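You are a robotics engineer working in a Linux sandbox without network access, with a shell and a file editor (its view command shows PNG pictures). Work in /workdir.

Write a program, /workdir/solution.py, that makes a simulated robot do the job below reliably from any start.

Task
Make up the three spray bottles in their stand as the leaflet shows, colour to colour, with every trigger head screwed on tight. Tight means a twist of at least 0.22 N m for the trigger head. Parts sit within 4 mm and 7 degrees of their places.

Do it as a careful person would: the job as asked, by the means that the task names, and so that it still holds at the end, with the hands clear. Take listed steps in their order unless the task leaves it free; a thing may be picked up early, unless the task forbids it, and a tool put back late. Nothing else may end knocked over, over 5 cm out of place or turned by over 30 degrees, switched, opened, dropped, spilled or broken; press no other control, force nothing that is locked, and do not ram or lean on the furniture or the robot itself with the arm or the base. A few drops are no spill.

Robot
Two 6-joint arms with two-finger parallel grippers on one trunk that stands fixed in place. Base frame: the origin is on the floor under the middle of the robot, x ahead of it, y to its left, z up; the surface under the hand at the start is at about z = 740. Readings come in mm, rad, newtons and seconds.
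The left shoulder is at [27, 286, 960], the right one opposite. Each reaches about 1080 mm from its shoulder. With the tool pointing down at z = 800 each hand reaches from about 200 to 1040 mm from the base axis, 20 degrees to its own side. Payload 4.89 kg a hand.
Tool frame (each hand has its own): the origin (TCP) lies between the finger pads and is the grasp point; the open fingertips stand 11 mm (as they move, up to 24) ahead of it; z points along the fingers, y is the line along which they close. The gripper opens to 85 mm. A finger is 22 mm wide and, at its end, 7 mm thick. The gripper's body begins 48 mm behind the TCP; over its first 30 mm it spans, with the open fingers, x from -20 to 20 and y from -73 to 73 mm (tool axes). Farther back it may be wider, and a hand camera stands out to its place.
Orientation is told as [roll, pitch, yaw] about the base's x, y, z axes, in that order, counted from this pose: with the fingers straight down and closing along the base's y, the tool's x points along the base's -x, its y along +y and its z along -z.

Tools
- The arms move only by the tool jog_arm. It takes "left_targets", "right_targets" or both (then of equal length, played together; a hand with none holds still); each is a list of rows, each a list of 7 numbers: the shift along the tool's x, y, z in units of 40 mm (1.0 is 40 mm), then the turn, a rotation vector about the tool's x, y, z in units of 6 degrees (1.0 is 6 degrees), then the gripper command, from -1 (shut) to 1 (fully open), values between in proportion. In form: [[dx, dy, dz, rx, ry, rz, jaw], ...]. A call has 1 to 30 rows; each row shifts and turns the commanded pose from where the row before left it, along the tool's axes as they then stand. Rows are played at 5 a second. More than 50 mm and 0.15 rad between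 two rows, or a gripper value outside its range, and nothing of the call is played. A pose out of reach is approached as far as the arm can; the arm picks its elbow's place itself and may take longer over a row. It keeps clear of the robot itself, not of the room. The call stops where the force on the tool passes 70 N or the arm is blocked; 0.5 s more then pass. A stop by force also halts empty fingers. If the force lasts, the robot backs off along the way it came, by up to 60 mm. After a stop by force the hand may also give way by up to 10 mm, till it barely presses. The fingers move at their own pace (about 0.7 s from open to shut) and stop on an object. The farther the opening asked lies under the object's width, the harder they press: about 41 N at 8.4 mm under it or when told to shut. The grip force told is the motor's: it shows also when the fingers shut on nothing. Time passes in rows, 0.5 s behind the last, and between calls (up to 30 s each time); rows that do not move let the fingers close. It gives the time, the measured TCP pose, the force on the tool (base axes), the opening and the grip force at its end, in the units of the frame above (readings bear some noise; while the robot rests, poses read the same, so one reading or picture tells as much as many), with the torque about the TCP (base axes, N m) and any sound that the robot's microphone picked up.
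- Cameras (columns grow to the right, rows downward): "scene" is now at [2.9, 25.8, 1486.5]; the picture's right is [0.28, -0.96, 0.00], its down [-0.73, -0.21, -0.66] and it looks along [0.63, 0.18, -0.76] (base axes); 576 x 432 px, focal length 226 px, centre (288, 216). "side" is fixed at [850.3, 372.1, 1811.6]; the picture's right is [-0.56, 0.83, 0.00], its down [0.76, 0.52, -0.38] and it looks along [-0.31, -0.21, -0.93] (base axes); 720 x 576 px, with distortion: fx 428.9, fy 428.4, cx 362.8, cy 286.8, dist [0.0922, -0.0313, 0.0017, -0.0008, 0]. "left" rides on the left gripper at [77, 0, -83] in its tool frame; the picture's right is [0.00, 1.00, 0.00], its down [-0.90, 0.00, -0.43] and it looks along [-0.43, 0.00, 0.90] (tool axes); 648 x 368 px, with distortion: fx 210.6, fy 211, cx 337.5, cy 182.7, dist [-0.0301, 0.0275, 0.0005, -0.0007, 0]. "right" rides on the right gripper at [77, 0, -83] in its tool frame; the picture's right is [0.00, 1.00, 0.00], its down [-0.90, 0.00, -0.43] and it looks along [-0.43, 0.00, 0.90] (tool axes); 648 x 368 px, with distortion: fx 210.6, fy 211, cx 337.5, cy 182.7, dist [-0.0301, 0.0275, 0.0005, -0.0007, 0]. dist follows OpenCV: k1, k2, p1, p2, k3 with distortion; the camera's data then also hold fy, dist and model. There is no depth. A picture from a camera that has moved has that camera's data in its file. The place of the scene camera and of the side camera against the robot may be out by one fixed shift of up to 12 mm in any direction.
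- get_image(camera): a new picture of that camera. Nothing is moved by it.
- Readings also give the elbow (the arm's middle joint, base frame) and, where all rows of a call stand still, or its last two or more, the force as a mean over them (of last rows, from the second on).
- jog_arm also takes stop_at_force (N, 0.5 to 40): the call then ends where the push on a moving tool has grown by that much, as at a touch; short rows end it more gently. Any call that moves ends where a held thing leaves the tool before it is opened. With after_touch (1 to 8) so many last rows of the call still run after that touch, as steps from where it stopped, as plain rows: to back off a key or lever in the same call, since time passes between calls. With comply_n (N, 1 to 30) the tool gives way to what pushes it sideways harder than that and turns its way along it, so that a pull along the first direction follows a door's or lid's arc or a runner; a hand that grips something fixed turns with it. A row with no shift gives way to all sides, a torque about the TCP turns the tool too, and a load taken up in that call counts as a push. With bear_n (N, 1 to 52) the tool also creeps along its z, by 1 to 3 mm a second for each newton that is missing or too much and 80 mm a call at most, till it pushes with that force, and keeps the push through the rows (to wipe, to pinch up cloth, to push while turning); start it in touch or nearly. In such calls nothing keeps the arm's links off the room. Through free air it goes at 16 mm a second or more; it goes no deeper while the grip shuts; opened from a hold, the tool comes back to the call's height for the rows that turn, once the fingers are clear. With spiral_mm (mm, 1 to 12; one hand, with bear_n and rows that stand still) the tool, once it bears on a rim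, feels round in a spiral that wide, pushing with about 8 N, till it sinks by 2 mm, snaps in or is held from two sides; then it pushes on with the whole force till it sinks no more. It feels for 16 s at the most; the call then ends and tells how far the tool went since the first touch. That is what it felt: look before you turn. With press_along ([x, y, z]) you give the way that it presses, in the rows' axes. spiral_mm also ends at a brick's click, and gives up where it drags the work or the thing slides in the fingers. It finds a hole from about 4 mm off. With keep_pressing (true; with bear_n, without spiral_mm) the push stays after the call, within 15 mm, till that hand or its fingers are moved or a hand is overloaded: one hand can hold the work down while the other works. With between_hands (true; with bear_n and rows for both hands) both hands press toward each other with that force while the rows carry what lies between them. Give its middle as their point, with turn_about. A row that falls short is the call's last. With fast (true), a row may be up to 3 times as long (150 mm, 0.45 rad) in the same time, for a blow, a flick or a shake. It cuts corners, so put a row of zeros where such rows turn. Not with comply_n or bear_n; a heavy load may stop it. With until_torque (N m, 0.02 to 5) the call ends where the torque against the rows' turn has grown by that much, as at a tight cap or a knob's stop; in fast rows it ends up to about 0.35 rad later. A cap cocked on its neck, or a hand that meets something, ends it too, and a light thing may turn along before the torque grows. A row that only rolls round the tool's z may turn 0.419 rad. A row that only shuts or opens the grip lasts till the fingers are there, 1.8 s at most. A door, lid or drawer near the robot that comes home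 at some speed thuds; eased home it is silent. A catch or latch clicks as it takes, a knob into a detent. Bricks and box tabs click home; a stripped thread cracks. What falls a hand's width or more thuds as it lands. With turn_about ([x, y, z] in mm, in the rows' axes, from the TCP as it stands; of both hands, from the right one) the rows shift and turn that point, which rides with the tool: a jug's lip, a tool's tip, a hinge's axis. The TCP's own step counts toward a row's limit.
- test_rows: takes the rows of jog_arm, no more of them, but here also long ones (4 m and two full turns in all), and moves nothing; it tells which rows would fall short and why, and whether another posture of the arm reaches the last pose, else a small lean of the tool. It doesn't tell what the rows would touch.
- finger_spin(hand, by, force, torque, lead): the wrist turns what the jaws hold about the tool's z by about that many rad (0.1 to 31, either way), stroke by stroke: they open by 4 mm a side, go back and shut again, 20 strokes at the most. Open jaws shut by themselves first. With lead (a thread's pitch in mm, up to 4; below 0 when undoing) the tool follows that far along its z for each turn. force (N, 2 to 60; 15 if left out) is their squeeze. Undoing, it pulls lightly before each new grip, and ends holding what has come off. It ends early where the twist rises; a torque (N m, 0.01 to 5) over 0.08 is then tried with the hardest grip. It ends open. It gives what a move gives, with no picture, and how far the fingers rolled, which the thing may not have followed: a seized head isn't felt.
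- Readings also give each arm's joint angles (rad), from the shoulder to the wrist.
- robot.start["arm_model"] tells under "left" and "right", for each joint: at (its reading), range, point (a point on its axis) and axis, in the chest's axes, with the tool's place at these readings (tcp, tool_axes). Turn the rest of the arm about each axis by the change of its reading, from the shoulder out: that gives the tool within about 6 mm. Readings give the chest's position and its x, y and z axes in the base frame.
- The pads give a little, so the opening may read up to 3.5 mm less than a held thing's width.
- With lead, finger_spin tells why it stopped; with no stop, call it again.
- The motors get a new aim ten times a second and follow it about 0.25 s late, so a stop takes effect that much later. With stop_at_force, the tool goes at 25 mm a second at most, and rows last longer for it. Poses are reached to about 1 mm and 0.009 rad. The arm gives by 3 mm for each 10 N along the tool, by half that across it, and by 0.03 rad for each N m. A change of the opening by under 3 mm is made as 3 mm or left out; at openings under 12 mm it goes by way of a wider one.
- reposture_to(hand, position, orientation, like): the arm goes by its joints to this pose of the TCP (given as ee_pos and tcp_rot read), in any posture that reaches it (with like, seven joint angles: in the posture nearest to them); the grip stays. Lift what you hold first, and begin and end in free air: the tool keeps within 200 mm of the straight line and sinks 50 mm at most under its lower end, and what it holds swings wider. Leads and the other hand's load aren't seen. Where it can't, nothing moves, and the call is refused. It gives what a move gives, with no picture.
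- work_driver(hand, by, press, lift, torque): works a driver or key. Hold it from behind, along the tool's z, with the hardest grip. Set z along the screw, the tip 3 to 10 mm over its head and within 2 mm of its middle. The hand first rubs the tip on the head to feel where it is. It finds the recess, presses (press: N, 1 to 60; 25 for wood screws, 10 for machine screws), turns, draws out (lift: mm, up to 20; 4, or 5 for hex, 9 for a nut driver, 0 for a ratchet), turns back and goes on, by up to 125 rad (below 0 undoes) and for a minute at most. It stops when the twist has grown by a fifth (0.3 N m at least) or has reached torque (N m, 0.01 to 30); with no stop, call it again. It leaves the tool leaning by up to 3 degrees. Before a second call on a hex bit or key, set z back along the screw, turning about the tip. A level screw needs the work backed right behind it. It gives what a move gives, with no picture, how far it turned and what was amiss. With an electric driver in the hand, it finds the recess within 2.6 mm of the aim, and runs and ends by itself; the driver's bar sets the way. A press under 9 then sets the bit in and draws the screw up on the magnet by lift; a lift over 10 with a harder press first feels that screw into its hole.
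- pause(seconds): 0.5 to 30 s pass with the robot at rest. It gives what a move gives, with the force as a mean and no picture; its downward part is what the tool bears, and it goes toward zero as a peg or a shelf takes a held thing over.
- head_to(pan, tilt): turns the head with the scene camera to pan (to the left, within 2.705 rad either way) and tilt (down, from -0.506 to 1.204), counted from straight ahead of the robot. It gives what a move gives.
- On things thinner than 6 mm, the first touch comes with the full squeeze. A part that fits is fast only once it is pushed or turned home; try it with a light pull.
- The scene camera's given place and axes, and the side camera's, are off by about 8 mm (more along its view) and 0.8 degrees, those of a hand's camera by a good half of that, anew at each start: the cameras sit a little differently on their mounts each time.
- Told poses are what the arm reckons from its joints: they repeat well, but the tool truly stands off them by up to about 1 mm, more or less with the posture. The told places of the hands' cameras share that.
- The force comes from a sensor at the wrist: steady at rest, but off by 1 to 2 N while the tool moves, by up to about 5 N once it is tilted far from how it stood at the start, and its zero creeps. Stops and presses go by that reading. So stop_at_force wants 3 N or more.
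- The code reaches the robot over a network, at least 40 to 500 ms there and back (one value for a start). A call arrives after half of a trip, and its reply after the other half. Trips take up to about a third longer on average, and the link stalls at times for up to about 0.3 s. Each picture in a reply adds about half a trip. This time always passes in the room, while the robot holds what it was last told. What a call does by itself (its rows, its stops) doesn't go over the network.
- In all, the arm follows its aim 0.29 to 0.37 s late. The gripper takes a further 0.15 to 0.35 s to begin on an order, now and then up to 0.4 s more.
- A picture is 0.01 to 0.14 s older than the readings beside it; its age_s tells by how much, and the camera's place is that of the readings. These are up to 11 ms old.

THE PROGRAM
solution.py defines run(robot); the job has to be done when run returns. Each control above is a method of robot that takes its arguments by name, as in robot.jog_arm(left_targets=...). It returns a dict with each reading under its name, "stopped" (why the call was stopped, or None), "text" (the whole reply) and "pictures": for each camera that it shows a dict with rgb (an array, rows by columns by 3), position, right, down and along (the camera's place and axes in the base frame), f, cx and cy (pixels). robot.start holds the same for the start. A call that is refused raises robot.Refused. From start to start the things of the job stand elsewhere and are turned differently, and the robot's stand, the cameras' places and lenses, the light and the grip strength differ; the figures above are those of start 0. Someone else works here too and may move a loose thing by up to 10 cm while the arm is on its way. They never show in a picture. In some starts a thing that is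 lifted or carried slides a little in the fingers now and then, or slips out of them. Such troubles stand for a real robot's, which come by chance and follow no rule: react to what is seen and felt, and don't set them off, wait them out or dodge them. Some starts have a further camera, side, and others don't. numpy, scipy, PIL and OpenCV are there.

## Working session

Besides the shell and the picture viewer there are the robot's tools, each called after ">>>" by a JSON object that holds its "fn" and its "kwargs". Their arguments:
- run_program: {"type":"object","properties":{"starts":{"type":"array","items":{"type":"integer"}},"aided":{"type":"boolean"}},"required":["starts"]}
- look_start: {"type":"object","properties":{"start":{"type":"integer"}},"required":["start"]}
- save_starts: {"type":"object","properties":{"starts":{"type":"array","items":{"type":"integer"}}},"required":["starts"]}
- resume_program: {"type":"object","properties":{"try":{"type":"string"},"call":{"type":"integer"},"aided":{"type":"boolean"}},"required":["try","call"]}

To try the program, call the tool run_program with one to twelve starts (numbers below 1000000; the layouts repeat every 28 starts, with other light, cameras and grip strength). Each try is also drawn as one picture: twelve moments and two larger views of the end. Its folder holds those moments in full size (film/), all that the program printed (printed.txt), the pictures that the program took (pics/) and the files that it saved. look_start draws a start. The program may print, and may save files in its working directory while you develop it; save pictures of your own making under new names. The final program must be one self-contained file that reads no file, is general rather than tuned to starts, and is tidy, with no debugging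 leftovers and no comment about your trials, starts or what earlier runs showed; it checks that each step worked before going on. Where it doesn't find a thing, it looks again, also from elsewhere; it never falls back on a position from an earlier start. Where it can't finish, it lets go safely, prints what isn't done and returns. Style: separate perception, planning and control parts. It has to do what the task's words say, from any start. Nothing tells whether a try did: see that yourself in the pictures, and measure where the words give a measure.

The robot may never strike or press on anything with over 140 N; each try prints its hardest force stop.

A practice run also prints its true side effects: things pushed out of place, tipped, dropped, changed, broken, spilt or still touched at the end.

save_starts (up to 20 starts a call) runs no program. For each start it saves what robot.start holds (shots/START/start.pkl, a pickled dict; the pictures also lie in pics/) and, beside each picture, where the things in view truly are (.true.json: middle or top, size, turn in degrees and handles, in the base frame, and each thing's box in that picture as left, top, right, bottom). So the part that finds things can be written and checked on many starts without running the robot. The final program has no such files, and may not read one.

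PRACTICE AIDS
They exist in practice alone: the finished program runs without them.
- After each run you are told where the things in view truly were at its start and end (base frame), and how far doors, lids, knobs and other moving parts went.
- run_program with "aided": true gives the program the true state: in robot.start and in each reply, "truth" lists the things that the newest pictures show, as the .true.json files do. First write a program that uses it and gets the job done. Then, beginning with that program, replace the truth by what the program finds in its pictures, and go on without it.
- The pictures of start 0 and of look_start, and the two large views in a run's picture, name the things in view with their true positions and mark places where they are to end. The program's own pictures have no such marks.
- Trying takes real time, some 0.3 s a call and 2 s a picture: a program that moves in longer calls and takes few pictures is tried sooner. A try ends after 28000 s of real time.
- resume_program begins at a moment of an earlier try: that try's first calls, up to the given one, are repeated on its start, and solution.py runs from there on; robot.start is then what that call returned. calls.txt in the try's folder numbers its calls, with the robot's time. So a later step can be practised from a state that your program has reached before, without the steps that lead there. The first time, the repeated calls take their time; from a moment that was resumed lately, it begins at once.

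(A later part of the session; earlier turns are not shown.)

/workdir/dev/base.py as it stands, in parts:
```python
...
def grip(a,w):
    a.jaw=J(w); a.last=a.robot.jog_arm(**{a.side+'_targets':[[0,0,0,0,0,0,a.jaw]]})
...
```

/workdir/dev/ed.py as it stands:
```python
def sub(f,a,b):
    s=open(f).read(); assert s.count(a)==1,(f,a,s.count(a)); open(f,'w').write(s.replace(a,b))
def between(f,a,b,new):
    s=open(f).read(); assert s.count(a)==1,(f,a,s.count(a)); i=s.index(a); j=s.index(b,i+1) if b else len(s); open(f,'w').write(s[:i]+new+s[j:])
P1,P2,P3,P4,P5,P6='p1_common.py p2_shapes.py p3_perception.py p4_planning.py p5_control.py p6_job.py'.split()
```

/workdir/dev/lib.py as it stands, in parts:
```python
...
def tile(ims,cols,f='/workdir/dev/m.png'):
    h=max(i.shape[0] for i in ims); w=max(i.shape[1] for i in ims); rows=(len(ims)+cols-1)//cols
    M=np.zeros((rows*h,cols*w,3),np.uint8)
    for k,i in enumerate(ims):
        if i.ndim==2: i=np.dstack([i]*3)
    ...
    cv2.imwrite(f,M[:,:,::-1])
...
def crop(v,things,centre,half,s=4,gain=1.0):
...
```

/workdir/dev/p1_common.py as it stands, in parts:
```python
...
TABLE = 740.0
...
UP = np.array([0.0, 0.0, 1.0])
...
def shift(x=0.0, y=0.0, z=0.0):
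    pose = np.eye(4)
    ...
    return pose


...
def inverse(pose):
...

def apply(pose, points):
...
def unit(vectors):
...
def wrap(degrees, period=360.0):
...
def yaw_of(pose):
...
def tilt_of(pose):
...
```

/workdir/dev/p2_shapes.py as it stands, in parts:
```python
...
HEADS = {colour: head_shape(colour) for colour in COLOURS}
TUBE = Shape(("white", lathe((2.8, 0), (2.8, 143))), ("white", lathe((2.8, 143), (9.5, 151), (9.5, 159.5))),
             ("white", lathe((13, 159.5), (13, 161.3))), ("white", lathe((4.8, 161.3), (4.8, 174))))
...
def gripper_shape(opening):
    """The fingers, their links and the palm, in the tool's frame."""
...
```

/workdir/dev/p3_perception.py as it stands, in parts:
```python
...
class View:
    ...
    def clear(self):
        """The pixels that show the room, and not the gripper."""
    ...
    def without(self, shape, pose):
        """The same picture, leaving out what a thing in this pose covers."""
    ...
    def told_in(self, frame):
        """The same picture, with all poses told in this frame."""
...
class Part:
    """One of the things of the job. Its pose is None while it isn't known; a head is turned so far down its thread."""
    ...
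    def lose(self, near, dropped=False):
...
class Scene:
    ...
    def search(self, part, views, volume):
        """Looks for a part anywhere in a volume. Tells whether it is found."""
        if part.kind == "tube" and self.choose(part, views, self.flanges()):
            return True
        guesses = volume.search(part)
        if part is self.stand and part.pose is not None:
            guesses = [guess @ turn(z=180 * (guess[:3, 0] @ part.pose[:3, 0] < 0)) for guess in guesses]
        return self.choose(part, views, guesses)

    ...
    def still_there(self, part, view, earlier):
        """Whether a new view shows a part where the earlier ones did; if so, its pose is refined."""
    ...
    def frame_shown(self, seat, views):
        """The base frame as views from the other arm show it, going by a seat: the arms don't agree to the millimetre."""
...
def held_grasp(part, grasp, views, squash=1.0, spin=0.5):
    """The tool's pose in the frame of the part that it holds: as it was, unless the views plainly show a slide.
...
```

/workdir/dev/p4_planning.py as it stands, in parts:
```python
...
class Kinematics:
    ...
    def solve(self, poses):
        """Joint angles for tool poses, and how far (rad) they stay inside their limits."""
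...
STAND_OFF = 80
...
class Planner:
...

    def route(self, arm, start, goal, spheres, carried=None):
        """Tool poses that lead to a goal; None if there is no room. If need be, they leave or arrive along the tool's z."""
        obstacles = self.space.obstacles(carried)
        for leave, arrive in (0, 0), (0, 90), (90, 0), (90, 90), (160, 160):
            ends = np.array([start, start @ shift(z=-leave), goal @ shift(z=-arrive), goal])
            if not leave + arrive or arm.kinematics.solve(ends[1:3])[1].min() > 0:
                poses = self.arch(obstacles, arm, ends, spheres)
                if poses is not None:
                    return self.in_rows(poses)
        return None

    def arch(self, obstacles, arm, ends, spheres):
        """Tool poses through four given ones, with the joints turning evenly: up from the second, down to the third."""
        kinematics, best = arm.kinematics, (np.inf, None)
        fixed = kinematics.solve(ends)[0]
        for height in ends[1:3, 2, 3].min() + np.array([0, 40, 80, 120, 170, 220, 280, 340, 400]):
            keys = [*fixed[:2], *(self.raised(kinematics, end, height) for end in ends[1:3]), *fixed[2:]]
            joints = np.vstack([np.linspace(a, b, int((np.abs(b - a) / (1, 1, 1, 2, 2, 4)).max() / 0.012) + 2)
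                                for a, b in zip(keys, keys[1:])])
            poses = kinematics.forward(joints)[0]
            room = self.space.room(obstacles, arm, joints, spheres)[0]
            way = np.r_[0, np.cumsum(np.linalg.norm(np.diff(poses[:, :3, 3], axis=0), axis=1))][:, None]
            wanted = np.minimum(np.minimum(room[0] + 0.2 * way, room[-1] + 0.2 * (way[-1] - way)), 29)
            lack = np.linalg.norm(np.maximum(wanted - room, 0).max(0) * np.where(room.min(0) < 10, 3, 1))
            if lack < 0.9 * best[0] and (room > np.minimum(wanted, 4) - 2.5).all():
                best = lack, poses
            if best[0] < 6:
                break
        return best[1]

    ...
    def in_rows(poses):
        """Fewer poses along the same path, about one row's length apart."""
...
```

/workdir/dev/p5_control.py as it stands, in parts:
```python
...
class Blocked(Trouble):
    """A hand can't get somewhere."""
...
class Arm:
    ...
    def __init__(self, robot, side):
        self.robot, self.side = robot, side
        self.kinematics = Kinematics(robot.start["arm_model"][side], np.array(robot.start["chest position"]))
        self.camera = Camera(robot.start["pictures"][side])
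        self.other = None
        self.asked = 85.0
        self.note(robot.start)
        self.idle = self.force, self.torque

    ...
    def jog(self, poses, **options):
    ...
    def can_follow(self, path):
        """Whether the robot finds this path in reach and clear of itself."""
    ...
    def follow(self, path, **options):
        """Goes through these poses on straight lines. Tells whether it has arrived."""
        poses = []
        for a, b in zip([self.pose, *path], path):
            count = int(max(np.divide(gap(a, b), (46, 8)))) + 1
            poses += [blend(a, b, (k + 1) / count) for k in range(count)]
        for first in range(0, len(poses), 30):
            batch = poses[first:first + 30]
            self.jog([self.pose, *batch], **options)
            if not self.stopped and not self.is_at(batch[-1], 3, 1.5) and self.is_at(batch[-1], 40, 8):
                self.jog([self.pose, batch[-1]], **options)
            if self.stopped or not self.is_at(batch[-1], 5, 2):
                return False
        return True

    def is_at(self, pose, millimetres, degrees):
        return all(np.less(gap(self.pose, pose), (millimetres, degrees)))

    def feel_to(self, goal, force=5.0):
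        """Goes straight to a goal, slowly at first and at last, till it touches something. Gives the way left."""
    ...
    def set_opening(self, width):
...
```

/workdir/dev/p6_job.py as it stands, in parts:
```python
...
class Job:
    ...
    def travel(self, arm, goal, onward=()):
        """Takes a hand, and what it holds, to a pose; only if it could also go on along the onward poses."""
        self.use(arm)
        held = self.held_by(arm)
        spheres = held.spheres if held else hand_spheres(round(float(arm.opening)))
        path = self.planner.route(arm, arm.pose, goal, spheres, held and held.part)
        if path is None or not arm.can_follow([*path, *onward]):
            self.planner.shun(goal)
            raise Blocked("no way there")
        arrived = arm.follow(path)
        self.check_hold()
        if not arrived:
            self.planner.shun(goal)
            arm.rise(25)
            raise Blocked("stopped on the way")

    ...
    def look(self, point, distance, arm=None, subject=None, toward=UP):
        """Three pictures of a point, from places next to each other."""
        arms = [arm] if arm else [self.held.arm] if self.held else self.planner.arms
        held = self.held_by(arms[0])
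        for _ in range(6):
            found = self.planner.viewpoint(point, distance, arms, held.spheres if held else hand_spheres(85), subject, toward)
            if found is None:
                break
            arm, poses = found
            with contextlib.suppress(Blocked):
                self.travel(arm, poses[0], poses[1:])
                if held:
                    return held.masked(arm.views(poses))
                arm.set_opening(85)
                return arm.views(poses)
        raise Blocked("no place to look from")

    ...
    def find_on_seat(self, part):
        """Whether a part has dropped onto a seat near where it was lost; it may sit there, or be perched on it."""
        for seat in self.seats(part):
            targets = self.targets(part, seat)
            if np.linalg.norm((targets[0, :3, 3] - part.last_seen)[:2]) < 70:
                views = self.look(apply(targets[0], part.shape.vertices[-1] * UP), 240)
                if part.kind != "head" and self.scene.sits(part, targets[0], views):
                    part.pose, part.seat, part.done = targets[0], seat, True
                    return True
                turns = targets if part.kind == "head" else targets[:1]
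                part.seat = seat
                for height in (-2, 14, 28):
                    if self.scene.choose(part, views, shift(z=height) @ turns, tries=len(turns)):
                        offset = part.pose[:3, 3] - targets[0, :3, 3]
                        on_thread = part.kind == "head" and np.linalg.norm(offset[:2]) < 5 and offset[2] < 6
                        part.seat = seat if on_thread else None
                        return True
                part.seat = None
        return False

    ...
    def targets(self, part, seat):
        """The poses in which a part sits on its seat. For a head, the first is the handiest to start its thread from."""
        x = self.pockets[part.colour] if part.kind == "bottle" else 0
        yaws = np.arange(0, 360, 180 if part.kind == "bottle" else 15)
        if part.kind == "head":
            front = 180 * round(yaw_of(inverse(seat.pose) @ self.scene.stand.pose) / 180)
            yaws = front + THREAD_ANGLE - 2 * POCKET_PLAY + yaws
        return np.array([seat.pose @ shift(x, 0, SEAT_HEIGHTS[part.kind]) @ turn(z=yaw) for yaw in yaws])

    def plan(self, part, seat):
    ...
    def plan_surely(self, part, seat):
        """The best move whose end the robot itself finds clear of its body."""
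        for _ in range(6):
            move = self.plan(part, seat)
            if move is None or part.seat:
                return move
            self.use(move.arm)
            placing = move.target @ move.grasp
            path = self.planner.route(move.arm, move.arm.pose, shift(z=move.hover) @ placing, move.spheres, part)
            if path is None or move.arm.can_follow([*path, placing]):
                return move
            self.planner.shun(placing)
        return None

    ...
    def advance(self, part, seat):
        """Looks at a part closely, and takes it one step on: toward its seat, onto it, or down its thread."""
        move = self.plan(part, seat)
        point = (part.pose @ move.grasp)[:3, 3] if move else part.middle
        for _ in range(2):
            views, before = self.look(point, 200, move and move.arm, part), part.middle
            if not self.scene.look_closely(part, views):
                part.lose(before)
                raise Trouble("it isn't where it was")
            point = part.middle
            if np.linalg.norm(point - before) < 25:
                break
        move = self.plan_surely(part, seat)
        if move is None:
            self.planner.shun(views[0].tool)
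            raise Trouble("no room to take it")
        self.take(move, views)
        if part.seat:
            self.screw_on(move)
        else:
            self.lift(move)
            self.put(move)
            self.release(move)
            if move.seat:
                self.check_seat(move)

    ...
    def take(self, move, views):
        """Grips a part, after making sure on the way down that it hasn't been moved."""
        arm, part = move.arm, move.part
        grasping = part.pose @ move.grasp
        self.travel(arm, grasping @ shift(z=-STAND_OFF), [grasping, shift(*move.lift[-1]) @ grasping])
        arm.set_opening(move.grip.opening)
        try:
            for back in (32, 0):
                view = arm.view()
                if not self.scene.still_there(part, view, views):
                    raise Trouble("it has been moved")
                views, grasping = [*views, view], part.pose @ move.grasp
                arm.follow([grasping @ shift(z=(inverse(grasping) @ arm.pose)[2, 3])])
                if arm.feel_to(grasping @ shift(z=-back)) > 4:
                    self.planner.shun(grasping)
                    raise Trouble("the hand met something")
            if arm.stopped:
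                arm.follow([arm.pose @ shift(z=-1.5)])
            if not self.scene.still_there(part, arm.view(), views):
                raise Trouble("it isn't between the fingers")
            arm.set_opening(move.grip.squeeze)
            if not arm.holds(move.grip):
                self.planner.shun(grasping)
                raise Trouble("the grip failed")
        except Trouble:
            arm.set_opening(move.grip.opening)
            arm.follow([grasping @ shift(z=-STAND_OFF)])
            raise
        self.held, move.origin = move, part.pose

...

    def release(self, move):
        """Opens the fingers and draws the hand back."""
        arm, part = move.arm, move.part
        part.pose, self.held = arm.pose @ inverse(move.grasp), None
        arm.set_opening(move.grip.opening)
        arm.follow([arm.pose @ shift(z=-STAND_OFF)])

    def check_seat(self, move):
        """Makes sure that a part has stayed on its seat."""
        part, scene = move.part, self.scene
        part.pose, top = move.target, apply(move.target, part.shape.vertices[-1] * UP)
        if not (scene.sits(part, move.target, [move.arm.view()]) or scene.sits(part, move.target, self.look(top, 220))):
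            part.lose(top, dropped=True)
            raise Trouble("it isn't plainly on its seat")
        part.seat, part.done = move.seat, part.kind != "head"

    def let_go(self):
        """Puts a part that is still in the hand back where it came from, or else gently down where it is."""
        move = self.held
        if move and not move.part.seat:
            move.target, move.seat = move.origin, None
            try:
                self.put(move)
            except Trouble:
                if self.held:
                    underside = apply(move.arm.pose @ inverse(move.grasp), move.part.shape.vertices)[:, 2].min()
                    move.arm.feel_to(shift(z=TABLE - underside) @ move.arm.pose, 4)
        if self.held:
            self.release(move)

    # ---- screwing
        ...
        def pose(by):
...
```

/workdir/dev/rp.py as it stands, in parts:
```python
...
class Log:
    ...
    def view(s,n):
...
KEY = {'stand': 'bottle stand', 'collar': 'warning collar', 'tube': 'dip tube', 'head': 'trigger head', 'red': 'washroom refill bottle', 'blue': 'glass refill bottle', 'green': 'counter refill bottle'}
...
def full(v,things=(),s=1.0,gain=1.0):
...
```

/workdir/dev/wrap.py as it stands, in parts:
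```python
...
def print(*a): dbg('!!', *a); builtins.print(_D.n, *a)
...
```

```bash
cd /workdir/dev; cat > t4.py <<'E'
from rp import *
L=Log('030_start33'); print([n for n in L.pics if 680<n<731])
for n in range(699,723):
    nm,kw,r=L.calls[n-1]; T=[(t['centre'],t['yaw'],t['tilt']) for t in r.get('truth',[]) if (t['name']=='trigger head' and abs(t['centre'][1]-220)<50 or t['name']=='trigger head' and t['centre'][0]<350) or t['name'].startswith('glass')]
    print(n,nm,r.get('right_ee_pos'),r.get('right_opening'),r.get('right_ft_force'),T)
q=[q for q in L.notes if q['n']==715][0]; P=q['tool']@inverse(q['grasp'])
tile([full(L.view(n),[(HEADS['blue'],P)] if n==715 else [],1) for n in (699,707,715,722)],2)
E
python t4.py
```

```text
[681, 683, 685, 693, 696, 699, 705, 707, 711, 713, 715, 722, 726, 728, 730]
699 get_image None None None [([509.0, 220.0, 839.0], -92.0, 0), ([295.0, -31.0, 762.0], 115.0, 105)]
700 jog_arm [312.3, -30.1, 776.4] 34.8 [1.8, -2.4, -1.8] [([509.0, 220.0, 839.0], -92.0, 0), ([295.0, -31.0, 762.0], 115.0, 105)]
701 jog_arm [312.6, -30.4, 816.1] 34.8 [1.7, -2.8, -1.4] [([509.0, 220.0, 839.0], -92.0, 0), ([296.0, -31.0, 802.0], 115.0, 105)]
702 test_rows None None None [([509.0, 220.0, 839.0], -92.0, 0), ([296.0, -31.0, 802.0], 115.0, 105)]
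703 jog_arm [517.1, 169.9, 1055.6] 34.3 [4.6, -1.5, -1.9] [([509.0, 220.0, 839.0], -92.0, 0), ([527.0, 187.0, 1065.0], -167.0, 7)]
704 jog_arm [516.1, 170.4, 1055.2] 34.3 [4.6, -1.8, -1.3] [([509.0, 220.0, 839.0], -92.0, 0), ([526.0, 187.0, 1065.0], -167.0, 7)]
705 get_image None None None [([509.0, 220.0, 839.0], -92.0, 0), ([526.0, 187.0, 1065.0], -167.0, 7)]
706 jog_arm [498.1, 219.2, 1002.5] 34.3 [5.1, -2.0, -1.2] [([509.0, 220.0, 839.0], -92.0, 0), ([508.0, 236.0, 1012.0], -167.0, 7)]
707 get_image None None None [([509.0, 220.0, 839.0], -92.0, 0), ([508.0, 235.0, 1013.0], -167.0, 7)]
708 test_rows None None None [([509.0, 220.0, 839.0], -92.0, 0), ([508.0, 236.0, 1012.0], -167.0, 7)]
709 jog_arm [498.1, 219.2, 1002.4] 34.3 [4.5, -2.2, -1.3] [([509.0, 220.0, 839.0], -92.0, 0), ([508.0, 236.0, 1012.0], -167.0, 7)]
710 jog_arm [498.1, 219.3, 1002.5] 34.3 [4.7, -2.3, -1.2] [([509.0, 220.0, 839.0], -92.0, 0), ([508.0, 236.0, 1012.0], -167.0, 7)]
711 get_image None None None [([509.0, 220.0, 839.0], -92.0, 0), ([508.0, 236.0, 1012.0], -167.0, 7)]
712 jog_arm [497.9, 219.3, 1002.5] 34.3 [5.3, -1.7, -0.7] [([509.0, 220.0, 839.0], -92.0, 0), ([508.0, 236.0, 1012.0], -167.0, 7)]
713 get_image None None None [([509.0, 220.0, 839.0], -92.0, 0), ([508.0, 236.0, 1012.0], -167.0, 7)]
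714 jog_arm [498.2, 219.1, 1002.5] 34.3 [5.2, -2.1, -0.9] [([509.0, 220.0, 839.0], -92.0, 0), ([508.0, 236.0, 1012.0], -167.0, 7)]
715 get_image None None None [([509.0, 220.0, 839.0], -92.0, 0), ([508.0, 236.0, 1012.0], -167.0, 7)]
716 test_rows None None None [([509.0, 220.0, 839.0], -92.0, 0), ([508.0, 236.0, 1012.0], -167.0, 7)]
717 jog_arm [498.1, 219.2, 1002.5] 34.3 [5.0, -1.6, -1.2] [([509.0, 220.0, 839.0], -92.0, 0), ([508.0, 236.0, 1012.0], -167.0, 7)]
718 jog_arm [496.7, 220.6, 976.7] 34.3 [4.9, -1.7, -1.1] [([509.0, 220.0, 839.0], -92.0, 0), ([507.0, 237.0, 987.0], -167.0, 7)]
719 jog_arm [497.6, 219.9, 937.1] 34.3 [4.8, -1.4, 0.3] [([508.0, 220.0, 839.0], -91.0, 0), ([508.0, 237.0, 947.0], -167.0, 7)]
720 jog_arm [497.8, 219.9, 937.0] 45.6 [4.6, -1.8, -1.5] [([508.0, 221.0, 839.0], -91.0, 1), ([505.0, 239.0, 946.0], -168.0, 1)]
721 jog_arm [427.3, 213.6, 974.1] 45.6 [4.4, -1.5, -1.7] [([394.0, 215.0, 877.0], -87.0, 31), ([444.0, 236.0, 970.0], -162.0, 31)]
722 get_image None None None [([410.0, 217.0, 870.0], -86.0, 22), ([445.0, 236.0, 970.0], -162.0, 22)]
```

View /workdir/dev/m.png

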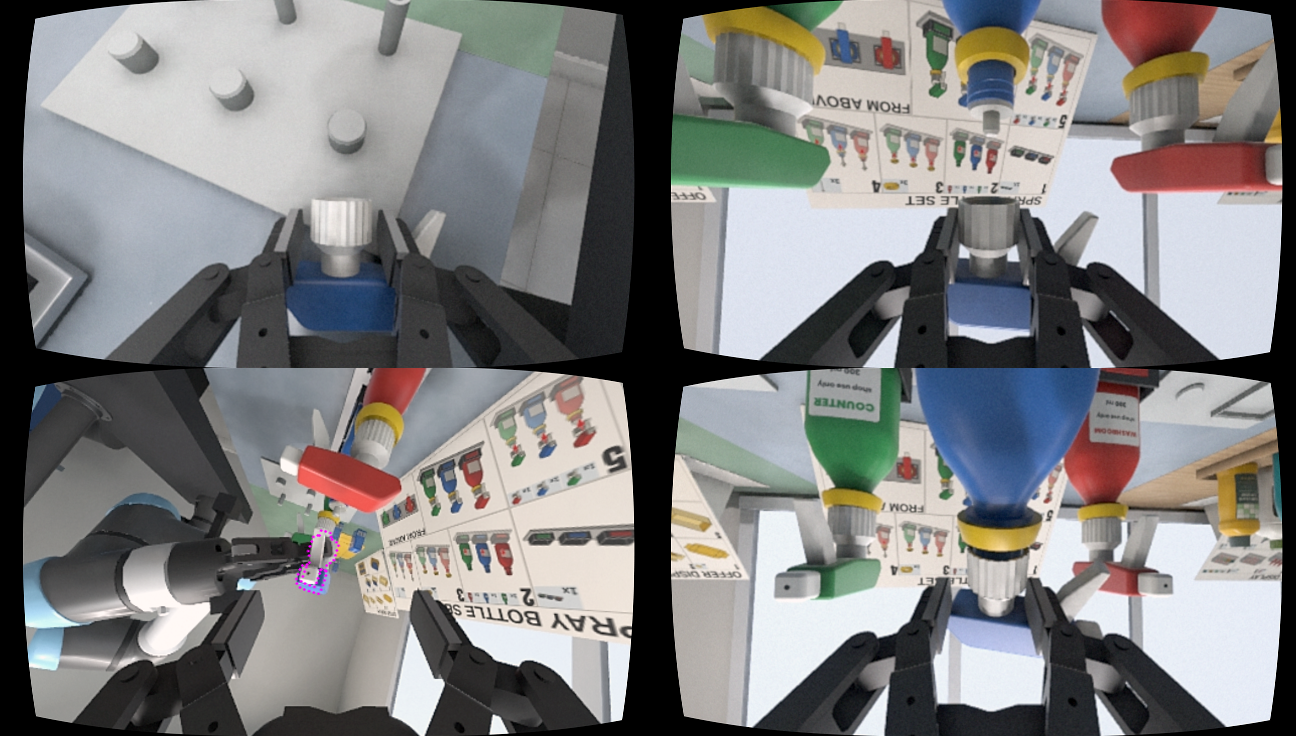

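```bash
cd /workdir; echo 43; awk '$1>=315 && $1<=520' runs/030_start43/dbg.txt | grep -v "twist\| seat \|stopped in\|CK" | grep -v "still True" | cut -c1-190; echo 42;  awk '$1>=670 && $1<=700' runs/030_start42/dbg.txt | grep -v "twist" | cut -c1-160; echo 45;  awk '$1>=185 && $1<=225' runs/030_start45/dbg.txt | grep -v "still" | cut -c1-200
```

```text
43
315 481  sits True 0.67 [354.2 139.5 898.2] y-68 t0 err [ 0.2  0.5 -0.8] (y-127 t0)
323 496 close tube True 0.62 [ 377.1 -142.4  834.5] y0 t0 err [ 0.1  0.6 -0.5] (y-94 t0)
334 517  still False 0.08 [ 377.1 -143.   834.4] y0 t1 err [ 0.1  0.  -0.6] (y-94 t0)
335 519 !! tube: it isn't between the fingers; trying again
343 532 close tube True 0.64 [ 377.  -143.2  833.6] y0 t0 err [-0.  -0.2 -1.4] (y-94 t0)
354 550  still False 0.04 [ 377.  -143.3  834.2] y0 t1 err [ 0.  -0.3 -0.8] (y-94 t0)
355 551 !! tube: it isn't between the fingers; trying again
363 565 close tube True 0.65 [ 472.1 -148.3  833.7] y0 t0 err [ 0.1  0.7 -1.3] (y-94 t0)
389 603  frame 0.64 [-0.2 -0.5 -0.1] sight [-0.82  0.47 -0.33] y [-0.99  0.15 -0.  ]
389 603  held 0.57 0.59 (22 fits) d [-0.1 -0.1 -0.1] [ 0.  -0.2  0. ] [ 460.7  180.2 1025.4] y21 t0 err [-0.3  1.2 -1.6] (y-73 t0)
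394 622  put o 10.1 rel target [ 0.5 -0.2 -2.1]
397 625  sits True 0.67 [462.1 180.1 853. ] y21 t0 err [ 0.1  0.1 -1. ] (y-74 t0)
405 637 close tube True 0.63 [ 566.7 -154.7  834.3] y0 t0 err [-0.3  0.3 -0.7] (y-94 t0)
432 685  frame 0.60 [ 0.2 -0.7  0.5] sight [ 0.94  0.01 -0.33] y [ 0.99 -0.13 -0.  ]
432 685  held 0.35 0.35 (22 fits) d [-0. -0. -0.] [ 0.   0.1 -0. ] [ 567.4  221.  1024.4] y37 t0 err [-0.6  0.  -0.6] (y-56 t0)
432 685 !! tube: no way there; trying again
445 716 close tube True 0.34 [568.9 221.3 870.2] y37 t0 err [ 0.9  1.3 16.2] (y-39 t0)
458 740 !! tube: no way there; trying again
463 749  put o 10.1 rel target [ 0.4  0.1 -1.1]
473 762 close tube True 0.60 [567.2 221.6 850.5] y38 t0 err [-0.8  0.6 -3.5] (y-39 t0)
487 792 !! tube: no way there; trying again
492 801  put o 9.5 rel target [ 2.2  1.3 -0.7]
502 815 close tube True 0.62 [568.9 222.8 851.4] y38 t1 err [-0.1  0.8 -2.6] (y-38 t0)
42
676 1063 close blue head True 0.57 [411.1  23.2 756.4] y-135 t94 err [ 0.1 -1.8 -0.6] (y48 t94)
677 1063 PICK blue head right g2 L73 cost 3.5 -> blue bottle 
681 1068  still True 0.51 0.56 [411.2  23.3 756.7] y-134 t93 err [ 0.2 -1.7 -0.3] (y48 t94)
684 1074  still False 0.07 [411.2  23.3 756.7] y-134 t93 err [38.2 55.3 -0.3] (y46 t94)
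685 1075 !! blue head: it has been moved; trying again
685 1075 CK blue head
693 1081 close blue head True 0.05 0.62 (30 fits) [373.3 -34.4 756.9] y-135 t92 err [ 0.3 -2.4 -0.1] (y46 t94)
700 1086 close blue head True 0.56 [373.  -34.4 756.6] y-137 t93 err [ 0.  -2.4 -0.4] (y46 t94)
45
188 239  held 0.58 0.65 (19 fits) d [0.3 0.3 0.3] [-0.1  0.5  0. ] [531.9  62.3 905.9] y-92 t0 err [ 0.9  0.3 -0.1] (y88 t0)
188 239  seat stand True 0.69 [536.  177.5 763. ] y-91 t0 err [ 0.   0.5 -0. ] (y-91 t0)
190 246   jog l 22 {'stop_at_force': 5.0} [534.7, 62.5, 920.3] yaw 13.8 F [-0.2, 0.2, 0.5] Tz -0.01 o 24.5 stopped in row 22 (left hand): the force on the tool changed 
190 246  put o 24.5 rel target [ 1.1  0.2 -0.3]
193 249  sits True 0.66 [533.6  62.5 839.3] y-91 t0 err [-0.4  0.5  0.3] (y89 t0)
193 249 CK blue bottle
202 261 close blue bottle True 0.82 [752.3 480.2 764.4] y74 t91 err [0.3 1.2 2.4] (y84 t90)
202 261 !! blue bottle: no room to take it; trying again
202 261 CK blue bottle
210 269 close blue bottle True 0.86 [752.  480.4 763.7] y82 t91 err [-0.   1.4  1.7] (y84 t90)
210 269 PICK blue bottle left g5 L120 cost 24.7 -> [649. 324.] SLIDE
```

```bash
cd /workdir; awk '$1>=324 && $1<=334 || $1>=433 && $1<=545' runs/030_start43/dbg.txt | grep -v "twist\|still True" | cut -c1-150; cd dev; cat > t4.py <<'E'
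from rp import *
L=Log('030_start43'); P=shift(377,-143,834.4-87)
tile([crop(L.view(n),[(TUBE,P)],apply(P,(0,0,150)),70,3) for n in (331,334,354)],3)
E
python t4.py
```

```text
324 496 PICK tube left g0 L0 cost 0.6 -> red bottle 
334 517  still False 0.08 [ 377.1 -143.   834.4] y0 t1 err [ 0.1  0.  -0.6] (y-94 t0)
435 698 CK tube
445 716 close tube True 0.34 [568.9 221.3 870.2] y37 t0 err [ 0.9  1.3 16.2] (y-39 t0)
446 716 PICK tube left g0 L0 cost 0.4 -> green bottle 
458 740 !! tube: no way there; trying again
463 749   jog l 23 {'stop_at_force': 5.0} [567.9, 221.2, 953.3] yaw -97.4 F [-0.2, 0.3, 0.1] Tz -0.01 o 10.1 stopped in row 20 (left hand): the force 
463 749  put o 10.1 rel target [ 0.4  0.1 -1.1]
465 752 CK tube
473 762 close tube True 0.60 [567.2 221.6 850.5] y38 t0 err [-0.8  0.6 -3.5] (y-39 t0)
474 762 PICK tube left g0 L15 cost 0.7 -> green bottle 
487 792 !! tube: no way there; trying again
492 801   jog l 23 {'stop_at_force': 5.0} [569.2, 221.0, 955.2] yaw 127.7 F [-0.3, 0.5, 0.1] Tz 0.0 o 9.5 stopped in row 19 (left hand): the force on 
492 801  put o 9.5 rel target [ 2.2  1.3 -0.7]
494 803 CK tube
502 815 close tube True 0.62 [568.9 222.8 851.4] y38 t1 err [-0.1  0.8 -2.6] (y-38 t0)
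502 815 PICK tube left g0 L15 cost 0.5 -> green bottle 
519 842  seat green bottle True 0.60 [568.6 221.3 837.9] y20 t0 err [ 0.6  0.3 -1.1] (y-158 t0)
527 853  frame 0.61 [ 0.5 -0.6  0.7] sight [ 0.88  0.38 -0.27] y [-0.99 -0.13  0.  ]
527 853  held 0.35 0.35 (22 fits) d [ 0.1 -0.1  0. ] [0.  0.4 0. ] [ 568.4  220.6 1024.2] y37 t0 err [ 1.4  1.6 -0.8] (y-39 t1)
531 872   jog l 25 {'stop_at_force': 5.0} [568.9, 222.3, 955.3] yaw 95.0 F [-0.6, -0.4, -0.1] Tz 0.01 o 9.5 stopped in row 25 (left hand): the force o
531 872  put o 9.5 rel target [ 0.2  0.1 -0.2]
534 875  sits True 0.68 [568.6 221.3 852.2] y35 t0 err [-0.4  0.3 -1.8] (y-41 t0)
534 875 CK tube
542 885 close tube True 0.62 [ 377.2 -143.2  834.3] y0 t1 err [ 0.2 -0.2 -0.7] (y-94 t0)
543 885 PICK tube left g0 L0 cost 0.5 -> red bottle 
```

View /workdir/dev/m.png

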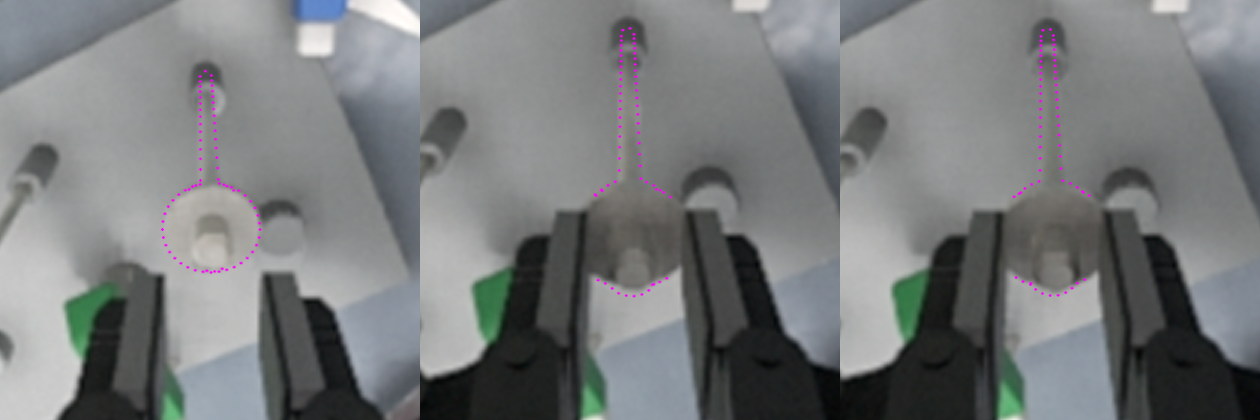

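```bash
cd /workdir/dev; python - <<'E'
from ed import *
# retrace
sub(P5,'''        self.asked = 85.0
''','''        self.asked = 85.0
        self.trail = []
''')
sub(P5,'''            self.jog([self.pose, *batch], **options)
''','''            self.trail.append(self.pose)
            self.jog([self.pose, *batch], **options)
            self.trail += [] if self.stopped else batch[:-1]
''')
sub(P5,'''    def is_at(self''','''    @contextlib.contextmanager
    def excursion(self):
        """Afterwards the hand goes back by the way it came."""
        self.trail = []
        yield
        if not self.follow(self.trail[::-1]):
            raise Blocked("no way back")

    def is_at(self''')
between(P6,'''        with contextlib.suppress(Blocked):
            views = self.look(part.middle - 20 * UP''','''    def aim''','''        arm.other.set_opening(85)
        with arm.other.excursion(), contextlib.suppress(Blocked):
            views = self.look(part.middle - 20 * UP, 260, arm.other, part, sides)
            views = [view.without(gripper_shape(move.grip.width), arm.pose) for view in views]
            tool = self.scene.frame_shown(move.seat, views) @ arm.pose
            move.grasp = held_grasp(part, move.grasp, [view.told_in(tool) for view in views])
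        self.working = arm

''')
# several routes
between(P4,'''    def route(self''','''    def arch''','''    def routes(self, arm, start, goal, spheres, carried=None):
        """Lists of tool poses that lead to a goal; the later ones leave or arrive along the tool's z."""
        obstacles = self.space.obstacles(carried)
        for leave, arrive in (0, 0), (0, 90), (90, 0), (90, 90), (160, 160):
            ends = np.array([start, start @ shift(z=-leave), goal @ shift(z=-arrive), goal])
            if not leave + arrive or arm.kinematics.solve(ends[1:3])[1].min() > 0:
                poses = self.arch(obstacles, arm, ends, spheres)
                if poses is not None:
                    yield self.in_rows(poses)

''')
sub(P6,'''        path = self.planner.route(arm, arm.pose, goal, spheres, held and held.part)
        if path is None or not arm.can_follow([*path, *onward]):
''','''        routes = self.planner.routes(arm, arm.pose, goal, spheres, held and held.part)
        path = next((path for path in routes if arm.can_follow([*path, *onward])), None)
        if path is None:
''')
sub(P6,'''            path = self.planner.route(move.arm, move.arm.pose, shift(z=move.hover) @ placing, move.spheres, part)
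''','''            routes = self.planner.routes(move.arm, move.arm.pose, shift(z=move.hover) @ placing, move.spheres, part)
            path = next(routes, None)
''')
# thread
between(P6,'''                        offset = part.pose[:3, 3] - targets[0''','''                        return True
                part.seat = None''','''                        part.seat = seat if part.kind == "head" else None
''')
sub(P6,'''        move = self.plan_surely(part, seat)
''','''        if part.kind == "head":
            offset = part.pose[:3, 3] - self.targets(part, seat)[0, :3, 3]
            part.seat = seat if np.abs(offset).max() < 9 else None
        move = self.plan_surely(part, seat)
''')
sub(P6,'''            if not self.scene.still_there(part, arm.view(), views):''','''            if part.kind != "tube" and not self.scene.still_there(part, arm.view(), views):''')
between(P6,'''    def release(self''','''    def check_seat''','''    def release(self, move):
        """Opens the fingers and draws the hand back. A finger between cap and trigger must touch neither."""
        arm, part = move.arm, move.part
        part.pose, self.held = arm.pose @ inverse(move.grasp), None
        if part.kind == "head" and tilt_of(part.pose) < 20 and tilt_of(arm.pose) < 130:
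            arm.set_opening(move.grip.width + 7)
            arm.feel_to(shift(*-18 * unit(arm.pose[:3, 2] * (1, 1, 0)) - 2 * UP) @ arm.pose)
        else:
            arm.set_opening(move.grip.opening)
        arm.follow([arm.pose @ shift(z=-STAND_OFF)])

''')
sub(P6,'''                    move.arm.feel_to(shift(z=TABLE - underside) @ move.arm.pose, 4)
''','''                    move.arm.feel_to(shift(z=TABLE - underside) @ move.arm.pose, 4)
                    self.release(move)
                    move.part.lose(move.part.middle, dropped=True)
''')
E
cat > t5.py <<'E'
from rp import *
import lib
G=lib.__dict__; f0=G['fit']; M=[]
def f1(*a,**k):
    r=f0(*a,**k); M.append(r[1]); return r
G['fit']=f1
for run in sys.argv[1:]:
    L=Log(run)
    for q in L.notes:
        if q['kind']!='head' or q['a']: continue
        N=[k for k in L.pics if k<=q['n']][-5:]; V=[L.view(n) for n in N]; other=V[-3:]; own=[v for v in V[:2] if v.camera is not other[0].camera][-1:]
        part=Part('head',q['colour'],HEADS[q['colour']]); w=own[0].opening
        tool=other[0].pose@inverse(q['views'][0]); other=[v.without(gripper_shape(w),q['tool']).told_in(tool) for v in other]; own=[v.told_in(v.tool) for v in own]
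        P0=q['tool']@inverse(q['grasp']); T=[t for t in V[-1].truth if t['name']==KEY['head']]; t=min(T,key=lambda t:np.linalg.norm(apply(P0,part.shape.middle)-t['centre'])); o='%s %d L%d true t%d y%+d |'%(run[2:3]+run[-2:],q['n'],180-tilt_of(q['grasp']),t['tilt'],wrap(t['yaw']-yaw_of(P0)))
        for views in other,own,other+own:
            M.clear(); r=held_grasp(part,q['grasp'],views,1,4); P=q['tool']@inverse(r)
            o+=' %.2f/%.2f e%.0f t%.0f y%+.0f |'%(M[0],max(M),np.linalg.norm(apply(P,part.shape.middle)-t['centre']),tilt_of(P),wrap(yaw_of(P)-yaw_of(P0)))
        print(o)
E
(OMP_NUM_THREADS=1 python t5.py 030_start33 030_start34 030_start38 030_start41 030_start42 029_start35 029_start34 > /tmp/a.txt &  OMP_NUM_THREADS=1 python t5.py 030_start43 030_start44 030_start45 029_start39 029_start55 029_start31 > /tmp/b.txt; wait); cat /tmp/a.txt /tmp/b.txt
```

```text
033 475 L0 true t0 y+0 | 0.44/0.52 e2 t0 y+0 | 0.24/0.38 e2 t4 y-1 | 0.40/0.48 e2 t0 y-0 |
033 575 L61 true t1 y+4 | 0.50/0.71 e2 t1 y+4 | 0.23/0.33 e1 t1 y+0 | 0.37/0.58 e1 t1 y+4 |
033 715 L61 true t7 y+7 | 0.40/0.60 e1 t7 y+7 | 0.05/0.34 e3 t7 y+5 | 0.31/0.48 e1 t7 y+7 |
034 534 L0 true t1 y+0 | 0.40/0.59 e4 t1 y+0 | 0.39/0.48 e5 t0 y+0 | 0.40/0.52 e4 t1 y+0 |
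034 644 L73 true t2 y-2 | 0.17/0.58 e3 t4 y-2 | 0.04/0.23 e2 t0 y+0 | 0.12/0.46 e4 t2 y-2 |
034 759 L61 true t3 y+3 | 0.39/0.56 e2 t2 y+3 | 0.08/0.33 e3 t6 y-0 | 0.30/0.37 e2 t0 y+0 |
038 508 L0 true t0 y+0 | 0.50/0.56 e2 t0 y+0 | 0.31/0.43 e2 t5 y-1 | 0.46/0.53 e2 t0 y-0 |
038 616 L61 true t1 y+0 | 0.41/0.48 e2 t0 y-0 | 0.21/0.34 e4 t6 y-2 | 0.36/0.43 e2 t0 y-0 |
038 724 L73 true t1 y+1 | 0.60/0.70 e2 t0 y+1 | 0.27/0.27 e2 t0 y+0 | 0.47/0.56 e2 t0 y+1 |
041 486 L0 true t0 y+0 | 0.33/0.48 e2 t2 y-1 | 0.35/0.41 e2 t0 y-0 | 0.33/0.43 e2 t0 y-0 |
041 597 L61 true t1 y+4 | 0.33/0.66 e2 t1 y+4 | 0.19/0.35 e3 t4 y+2 | 0.29/0.54 e2 t1 y+4 |
041 714 L61 true t2 y+1 | 0.46/0.58 e2 t1 y+0 | 0.09/0.27 e1 t0 y-0 | 0.38/0.49 e1 t0 y+0 |
042 481 L0 true t1 y+0 | 0.42/0.50 e1 t1 y+0 | 0.26/0.34 e1 t1 y-0 | 0.38/0.45 e1 t1 y-0 |
042 589 L61 true t1 y+0 | 0.55/0.59 e2 t0 y-0 | 0.27/0.36 e2 t0 y-0 | 0.44/0.46 e2 t0 y-0 |
042 727 L61 true t0 y+1 | 0.60/0.67 e3 t0 y+1 | 0.05/0.36 e4 t2 y-2 | 0.48/0.53 e3 t0 y+1 |
042 745 L62 true t1 y+1 | 0.58/0.68 e2 t0 y-0 | 0.06/0.36 e5 t5 y-1 | 0.47/0.50 e2 t0 y-0 |
042 762 L62 true t0 y+0 | 0.64/0.68 e2 t0 y+0 | 0.05/0.34 e6 t6 y-0 | 0.53/0.53 e2 t0 y+0 |
935 695 L0 true t0 y+0 | 0.21/0.42 e4 t1 y+1 | 0.22/0.37 e3 t5 y-0 | 0.22/0.37 e3 t1 y-0 |
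935 831 L85 true t1 y-3 | 0.35/0.61 e2 t1 y-3 | 0.37/0.46 e1 t0 y-0 | 0.38/0.44 e1 t0 y-1 |
935 942 L61 true t0 y+1 | 0.27/0.55 e3 t1 y+1 | 0.11/0.28 e1 t0 y-0 | 0.29/0.36 e2 t1 y+0 |
934 492 L0 true t1 y+0 | 0.54/0.63 e3 t0 y-0 | 0.41/0.57 e3 t4 y+1 | 0.52/0.57 e3 t0 y+1 |
934 602 L73 true t1 y-2 | 0.22/0.64 e4 t1 y-3 | 0.03/0.25 e0 t0 y-0 | 0.17/0.49 e5 t0 y-3 |
043 609 L0 true t4 y+0 | 0.22/0.47 e2 t6 y-1 | 0.15/0.66 e4 t4 y-0 | 0.21/0.50 e3 t6 y-0 |
043 720 L61 true t1 y+0 | 0.66/0.69 e2 t0 y+0 | 0.16/0.26 e2 t0 y-0 | 0.53/0.53 e2 t0 y+0 |
043 831 L61 true t1 y+2 | 0.68/0.77 e2 t0 y+1 | 0.09/0.30 e2 t0 y+0 | 0.55/0.63 e2 t0 y+1 |
044 493 L0 true t1 y+0 | 0.37/0.42 e2 t1 y+0 | 0.27/0.37 e2 t0 y-0 | 0.34/0.39 e2 t1 y-0 |
044 614 L103 true t2 y+0 | 0.49/0.57 e1 t0 y+0 | 0.36/0.46 e1 t0 y+0 | 0.42/0.45 e1 t0 y+0 |
044 726 L61 true t1 y+1 | 0.61/0.66 e2 t0 y+0 | 0.28/0.33 e2 t0 y-0 | 0.50/0.53 e2 t0 y+0 |
045 552 L0 true t0 y+0 | 0.41/0.55 e2 t1 y+0 | 0.32/0.35 e1 t0 y-0 | 0.37/0.49 e2 t2 y-1 |
045 665 L0 true t1 y+0 | 0.38/0.51 e2 t2 y-0 | 0.31/0.40 e0 t0 y-0 | 0.35/0.48 e2 t2 y-1 |
045 812 L73 true t1 y+0 | 0.37/0.46 e3 t0 y-0 | 0.36/0.37 e4 t0 y-0 | 0.38/0.39 e3 t0 y-0 |
939 557 L103 true t1 y+0 | 0.56/0.67 e1 t0 y+0 | 0.35/0.43 e1 t0 y+0 | 0.45/0.52 e1 t0 y+0 |
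939 676 L85 true t1 y+0 | 0.55/0.58 e1 t0 y+0 | 0.14/0.30 e1 t0 y-0 | 0.46/0.49 e1 t0 y+0 |
939 790 L61 true t4 y+0 | 0.48/0.68 e1 t4 y-0 | 0.12/0.28 e1 t0 y-0 | 0.38/0.51 e1 t4 y-0 |
955 560 L0 true t0 y+0 | 0.45/0.53 e3 t1 y+0 | 0.32/0.37 e2 t0 y+0 | 0.42/0.48 e3 t1 y+0 |
955 676 L61 true t1 y+0 | 0.56/0.61 e1 t0 y-0 | 0.11/0.37 e5 t5 y-0 | 0.46/0.49 e1 t0 y-0 |
955 799 L103 true t0 y+0 | 0.59/0.76 e2 t0 y+1 | 0.53/0.56 e1 t0 y-0 | 0.56/0.65 e1 t0 y+0 |
931 507 L0 true t0 y+0 | 0.30/0.46 e3 t1 y+1 | 0.26/0.31 e2 t0 y-0 | 0.27/0.42 e3 t1 y-0 |
931 617 L62 true t1 y+0 | 0.58/0.60 e2 t0 y-0 | 0.41/0.55 e2 t0 y+1 | 0.44/0.48 e2 t1 y+0 |
931 732 L85 true t1 y+0 | 0.14/0.62 e3 t1 y+0 | 0.25/0.51 e1 t0 y+1 | 0.27/0.52 e3 t1 y-0 |
```

```bash
cd /workdir/dev; ls; cat build.sh; wc -l p*.py; grep -n "def inspect" -A45 p6_job.py
```

```text
bak
base.py
build.sh
cal.py
ck.py
dr.py
e0.txt
e1.py
e1.txt
ed.py
edit1.py
edit2.py
edit3.py
edit4.py
edit5.py
ev.py
exp.py
exph.py
kin.py
lay.py
lay.txt
lib.py
m.png
m1.png
map.py
mbsc.png
mem.py
mht.png
mont.py
o0.txt
o1.txt
old6.txt
p1_common.py
p2_shapes.py
p3_perception.py
p4_planning.py
p5_control.py
p6_job.py
pl.py
pl0.txt
pl1.txt
q1.py
q2.py
q3.py
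rect.py
resume.txt
rp.py
rs.py
sf.py
shp.py
slides.py
sm.py
st.py
t.py
t1.py
t2.py
t3.py
t4.py
t5.py
t6.py
t7.py
t_held.py
tk.py
wrap.py
#!/bin/sh
# ./build.sh -> clean solution ; ./build.sh dev -> with recording wrapper
cd /workdir/dev; cat p[0-9]_*.py > ../solution.py; [ "$1" = dev ] && cat wrap.py >> ../solution.py
python -m py_compile ../solution.py && wc -l ../solution.py; rm -rf ../__pycache__
    90 p1_common.py
   130 p2_shapes.py
   622 p3_perception.py
   434 p4_planning.py
   128 p5_control.py
   554 p6_job.py
    38 pl.py
  1996 total
333:    def inspect(self, move):
334-        """Has the other hand's camera look from the side how the part lies between the fingers."""
335-        arm, part = move.arm, move.part
336-        part.pose = arm.pose @ inverse(move.grasp)
337-        sides = [side * arm.pose[:3, 1] + 0.5 * UP for side in (1, -1)]
338-        arm.other.set_opening(85)
339-        with arm.other.excursion(), contextlib.suppress(Blocked):
340-            views = self.look(part.middle - 20 * UP, 260, arm.other, part, sides)
341-            views = [view.without(gripper_shape(move.grip.width), arm.pose) for view in views]
342-            tool = self.scene.frame_shown(move.seat, views) @ arm.pose
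343-            move.grasp = held_grasp(part, move.grasp, [view.told_in(tool) for view in views])
344-        self.working = arm
345-
346-    def aim(self, move, warily):
347-        """Brings the held part just over its target, going by what the cameras show of both."""
348-        arm, part, seat = move.arm, move.part, move.seat
349-        plain = part.kind in ("bottle", "collar")
350-        for _ in range(3):
351-            views = self.approach(move)
352-            if plain:
353-                squash = min((arm.opening + 0.2) / move.grip.width, 1) if part.kind == "bottle" else 1
354-                own_views = [view.told_in(view.tool) for view in views]
355-                move.grasp = held_grasp(part, move.grasp, own_views, squash, 5 if warily else 0.5)
356-            if not seat:
357-                break
358-            on_seat = inverse(seat.pose) @ move.target
359-            moved = not self.scene.sight_seat(seat, move.masked(views)) and self.find_stand() > 5
360-            move.target = seat.pose @ on_seat
361-            if not moved:
362-                break
363-        else:
364-            raise Trouble("its seat isn't where it was")
365-        if not arm.is_at(views[-1].tool, 5, 2):
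366-            self.travel(arm, views[-1].tool)
367-        if seat and (warily or not plain):
368-            self.inspect(move)
369-        arrived = arm.follow([shift(z=move.hover) @ move.target @ move.grasp], stop_at_force=10)
370-        self.check_hold()
371-        if not arrived:
372-            raise Trouble("it can't be brought over its place")
373-
374-    def put(self, move):
375-        """Lowers the held part till it rests on its target; where it meets a rim, it is tried all round that place."""
376-        arm, kind = move.arm, move.part.kind
377-        slack, beyond = (DROPS_IN_FROM[kind], 3) if move.seat else (11, 15)
378-        rings = [lathe((radius * PROBING_STEP[kind], 0))[first::5][:6] for radius, first in ((1, 0), (1.75, 2))]
```

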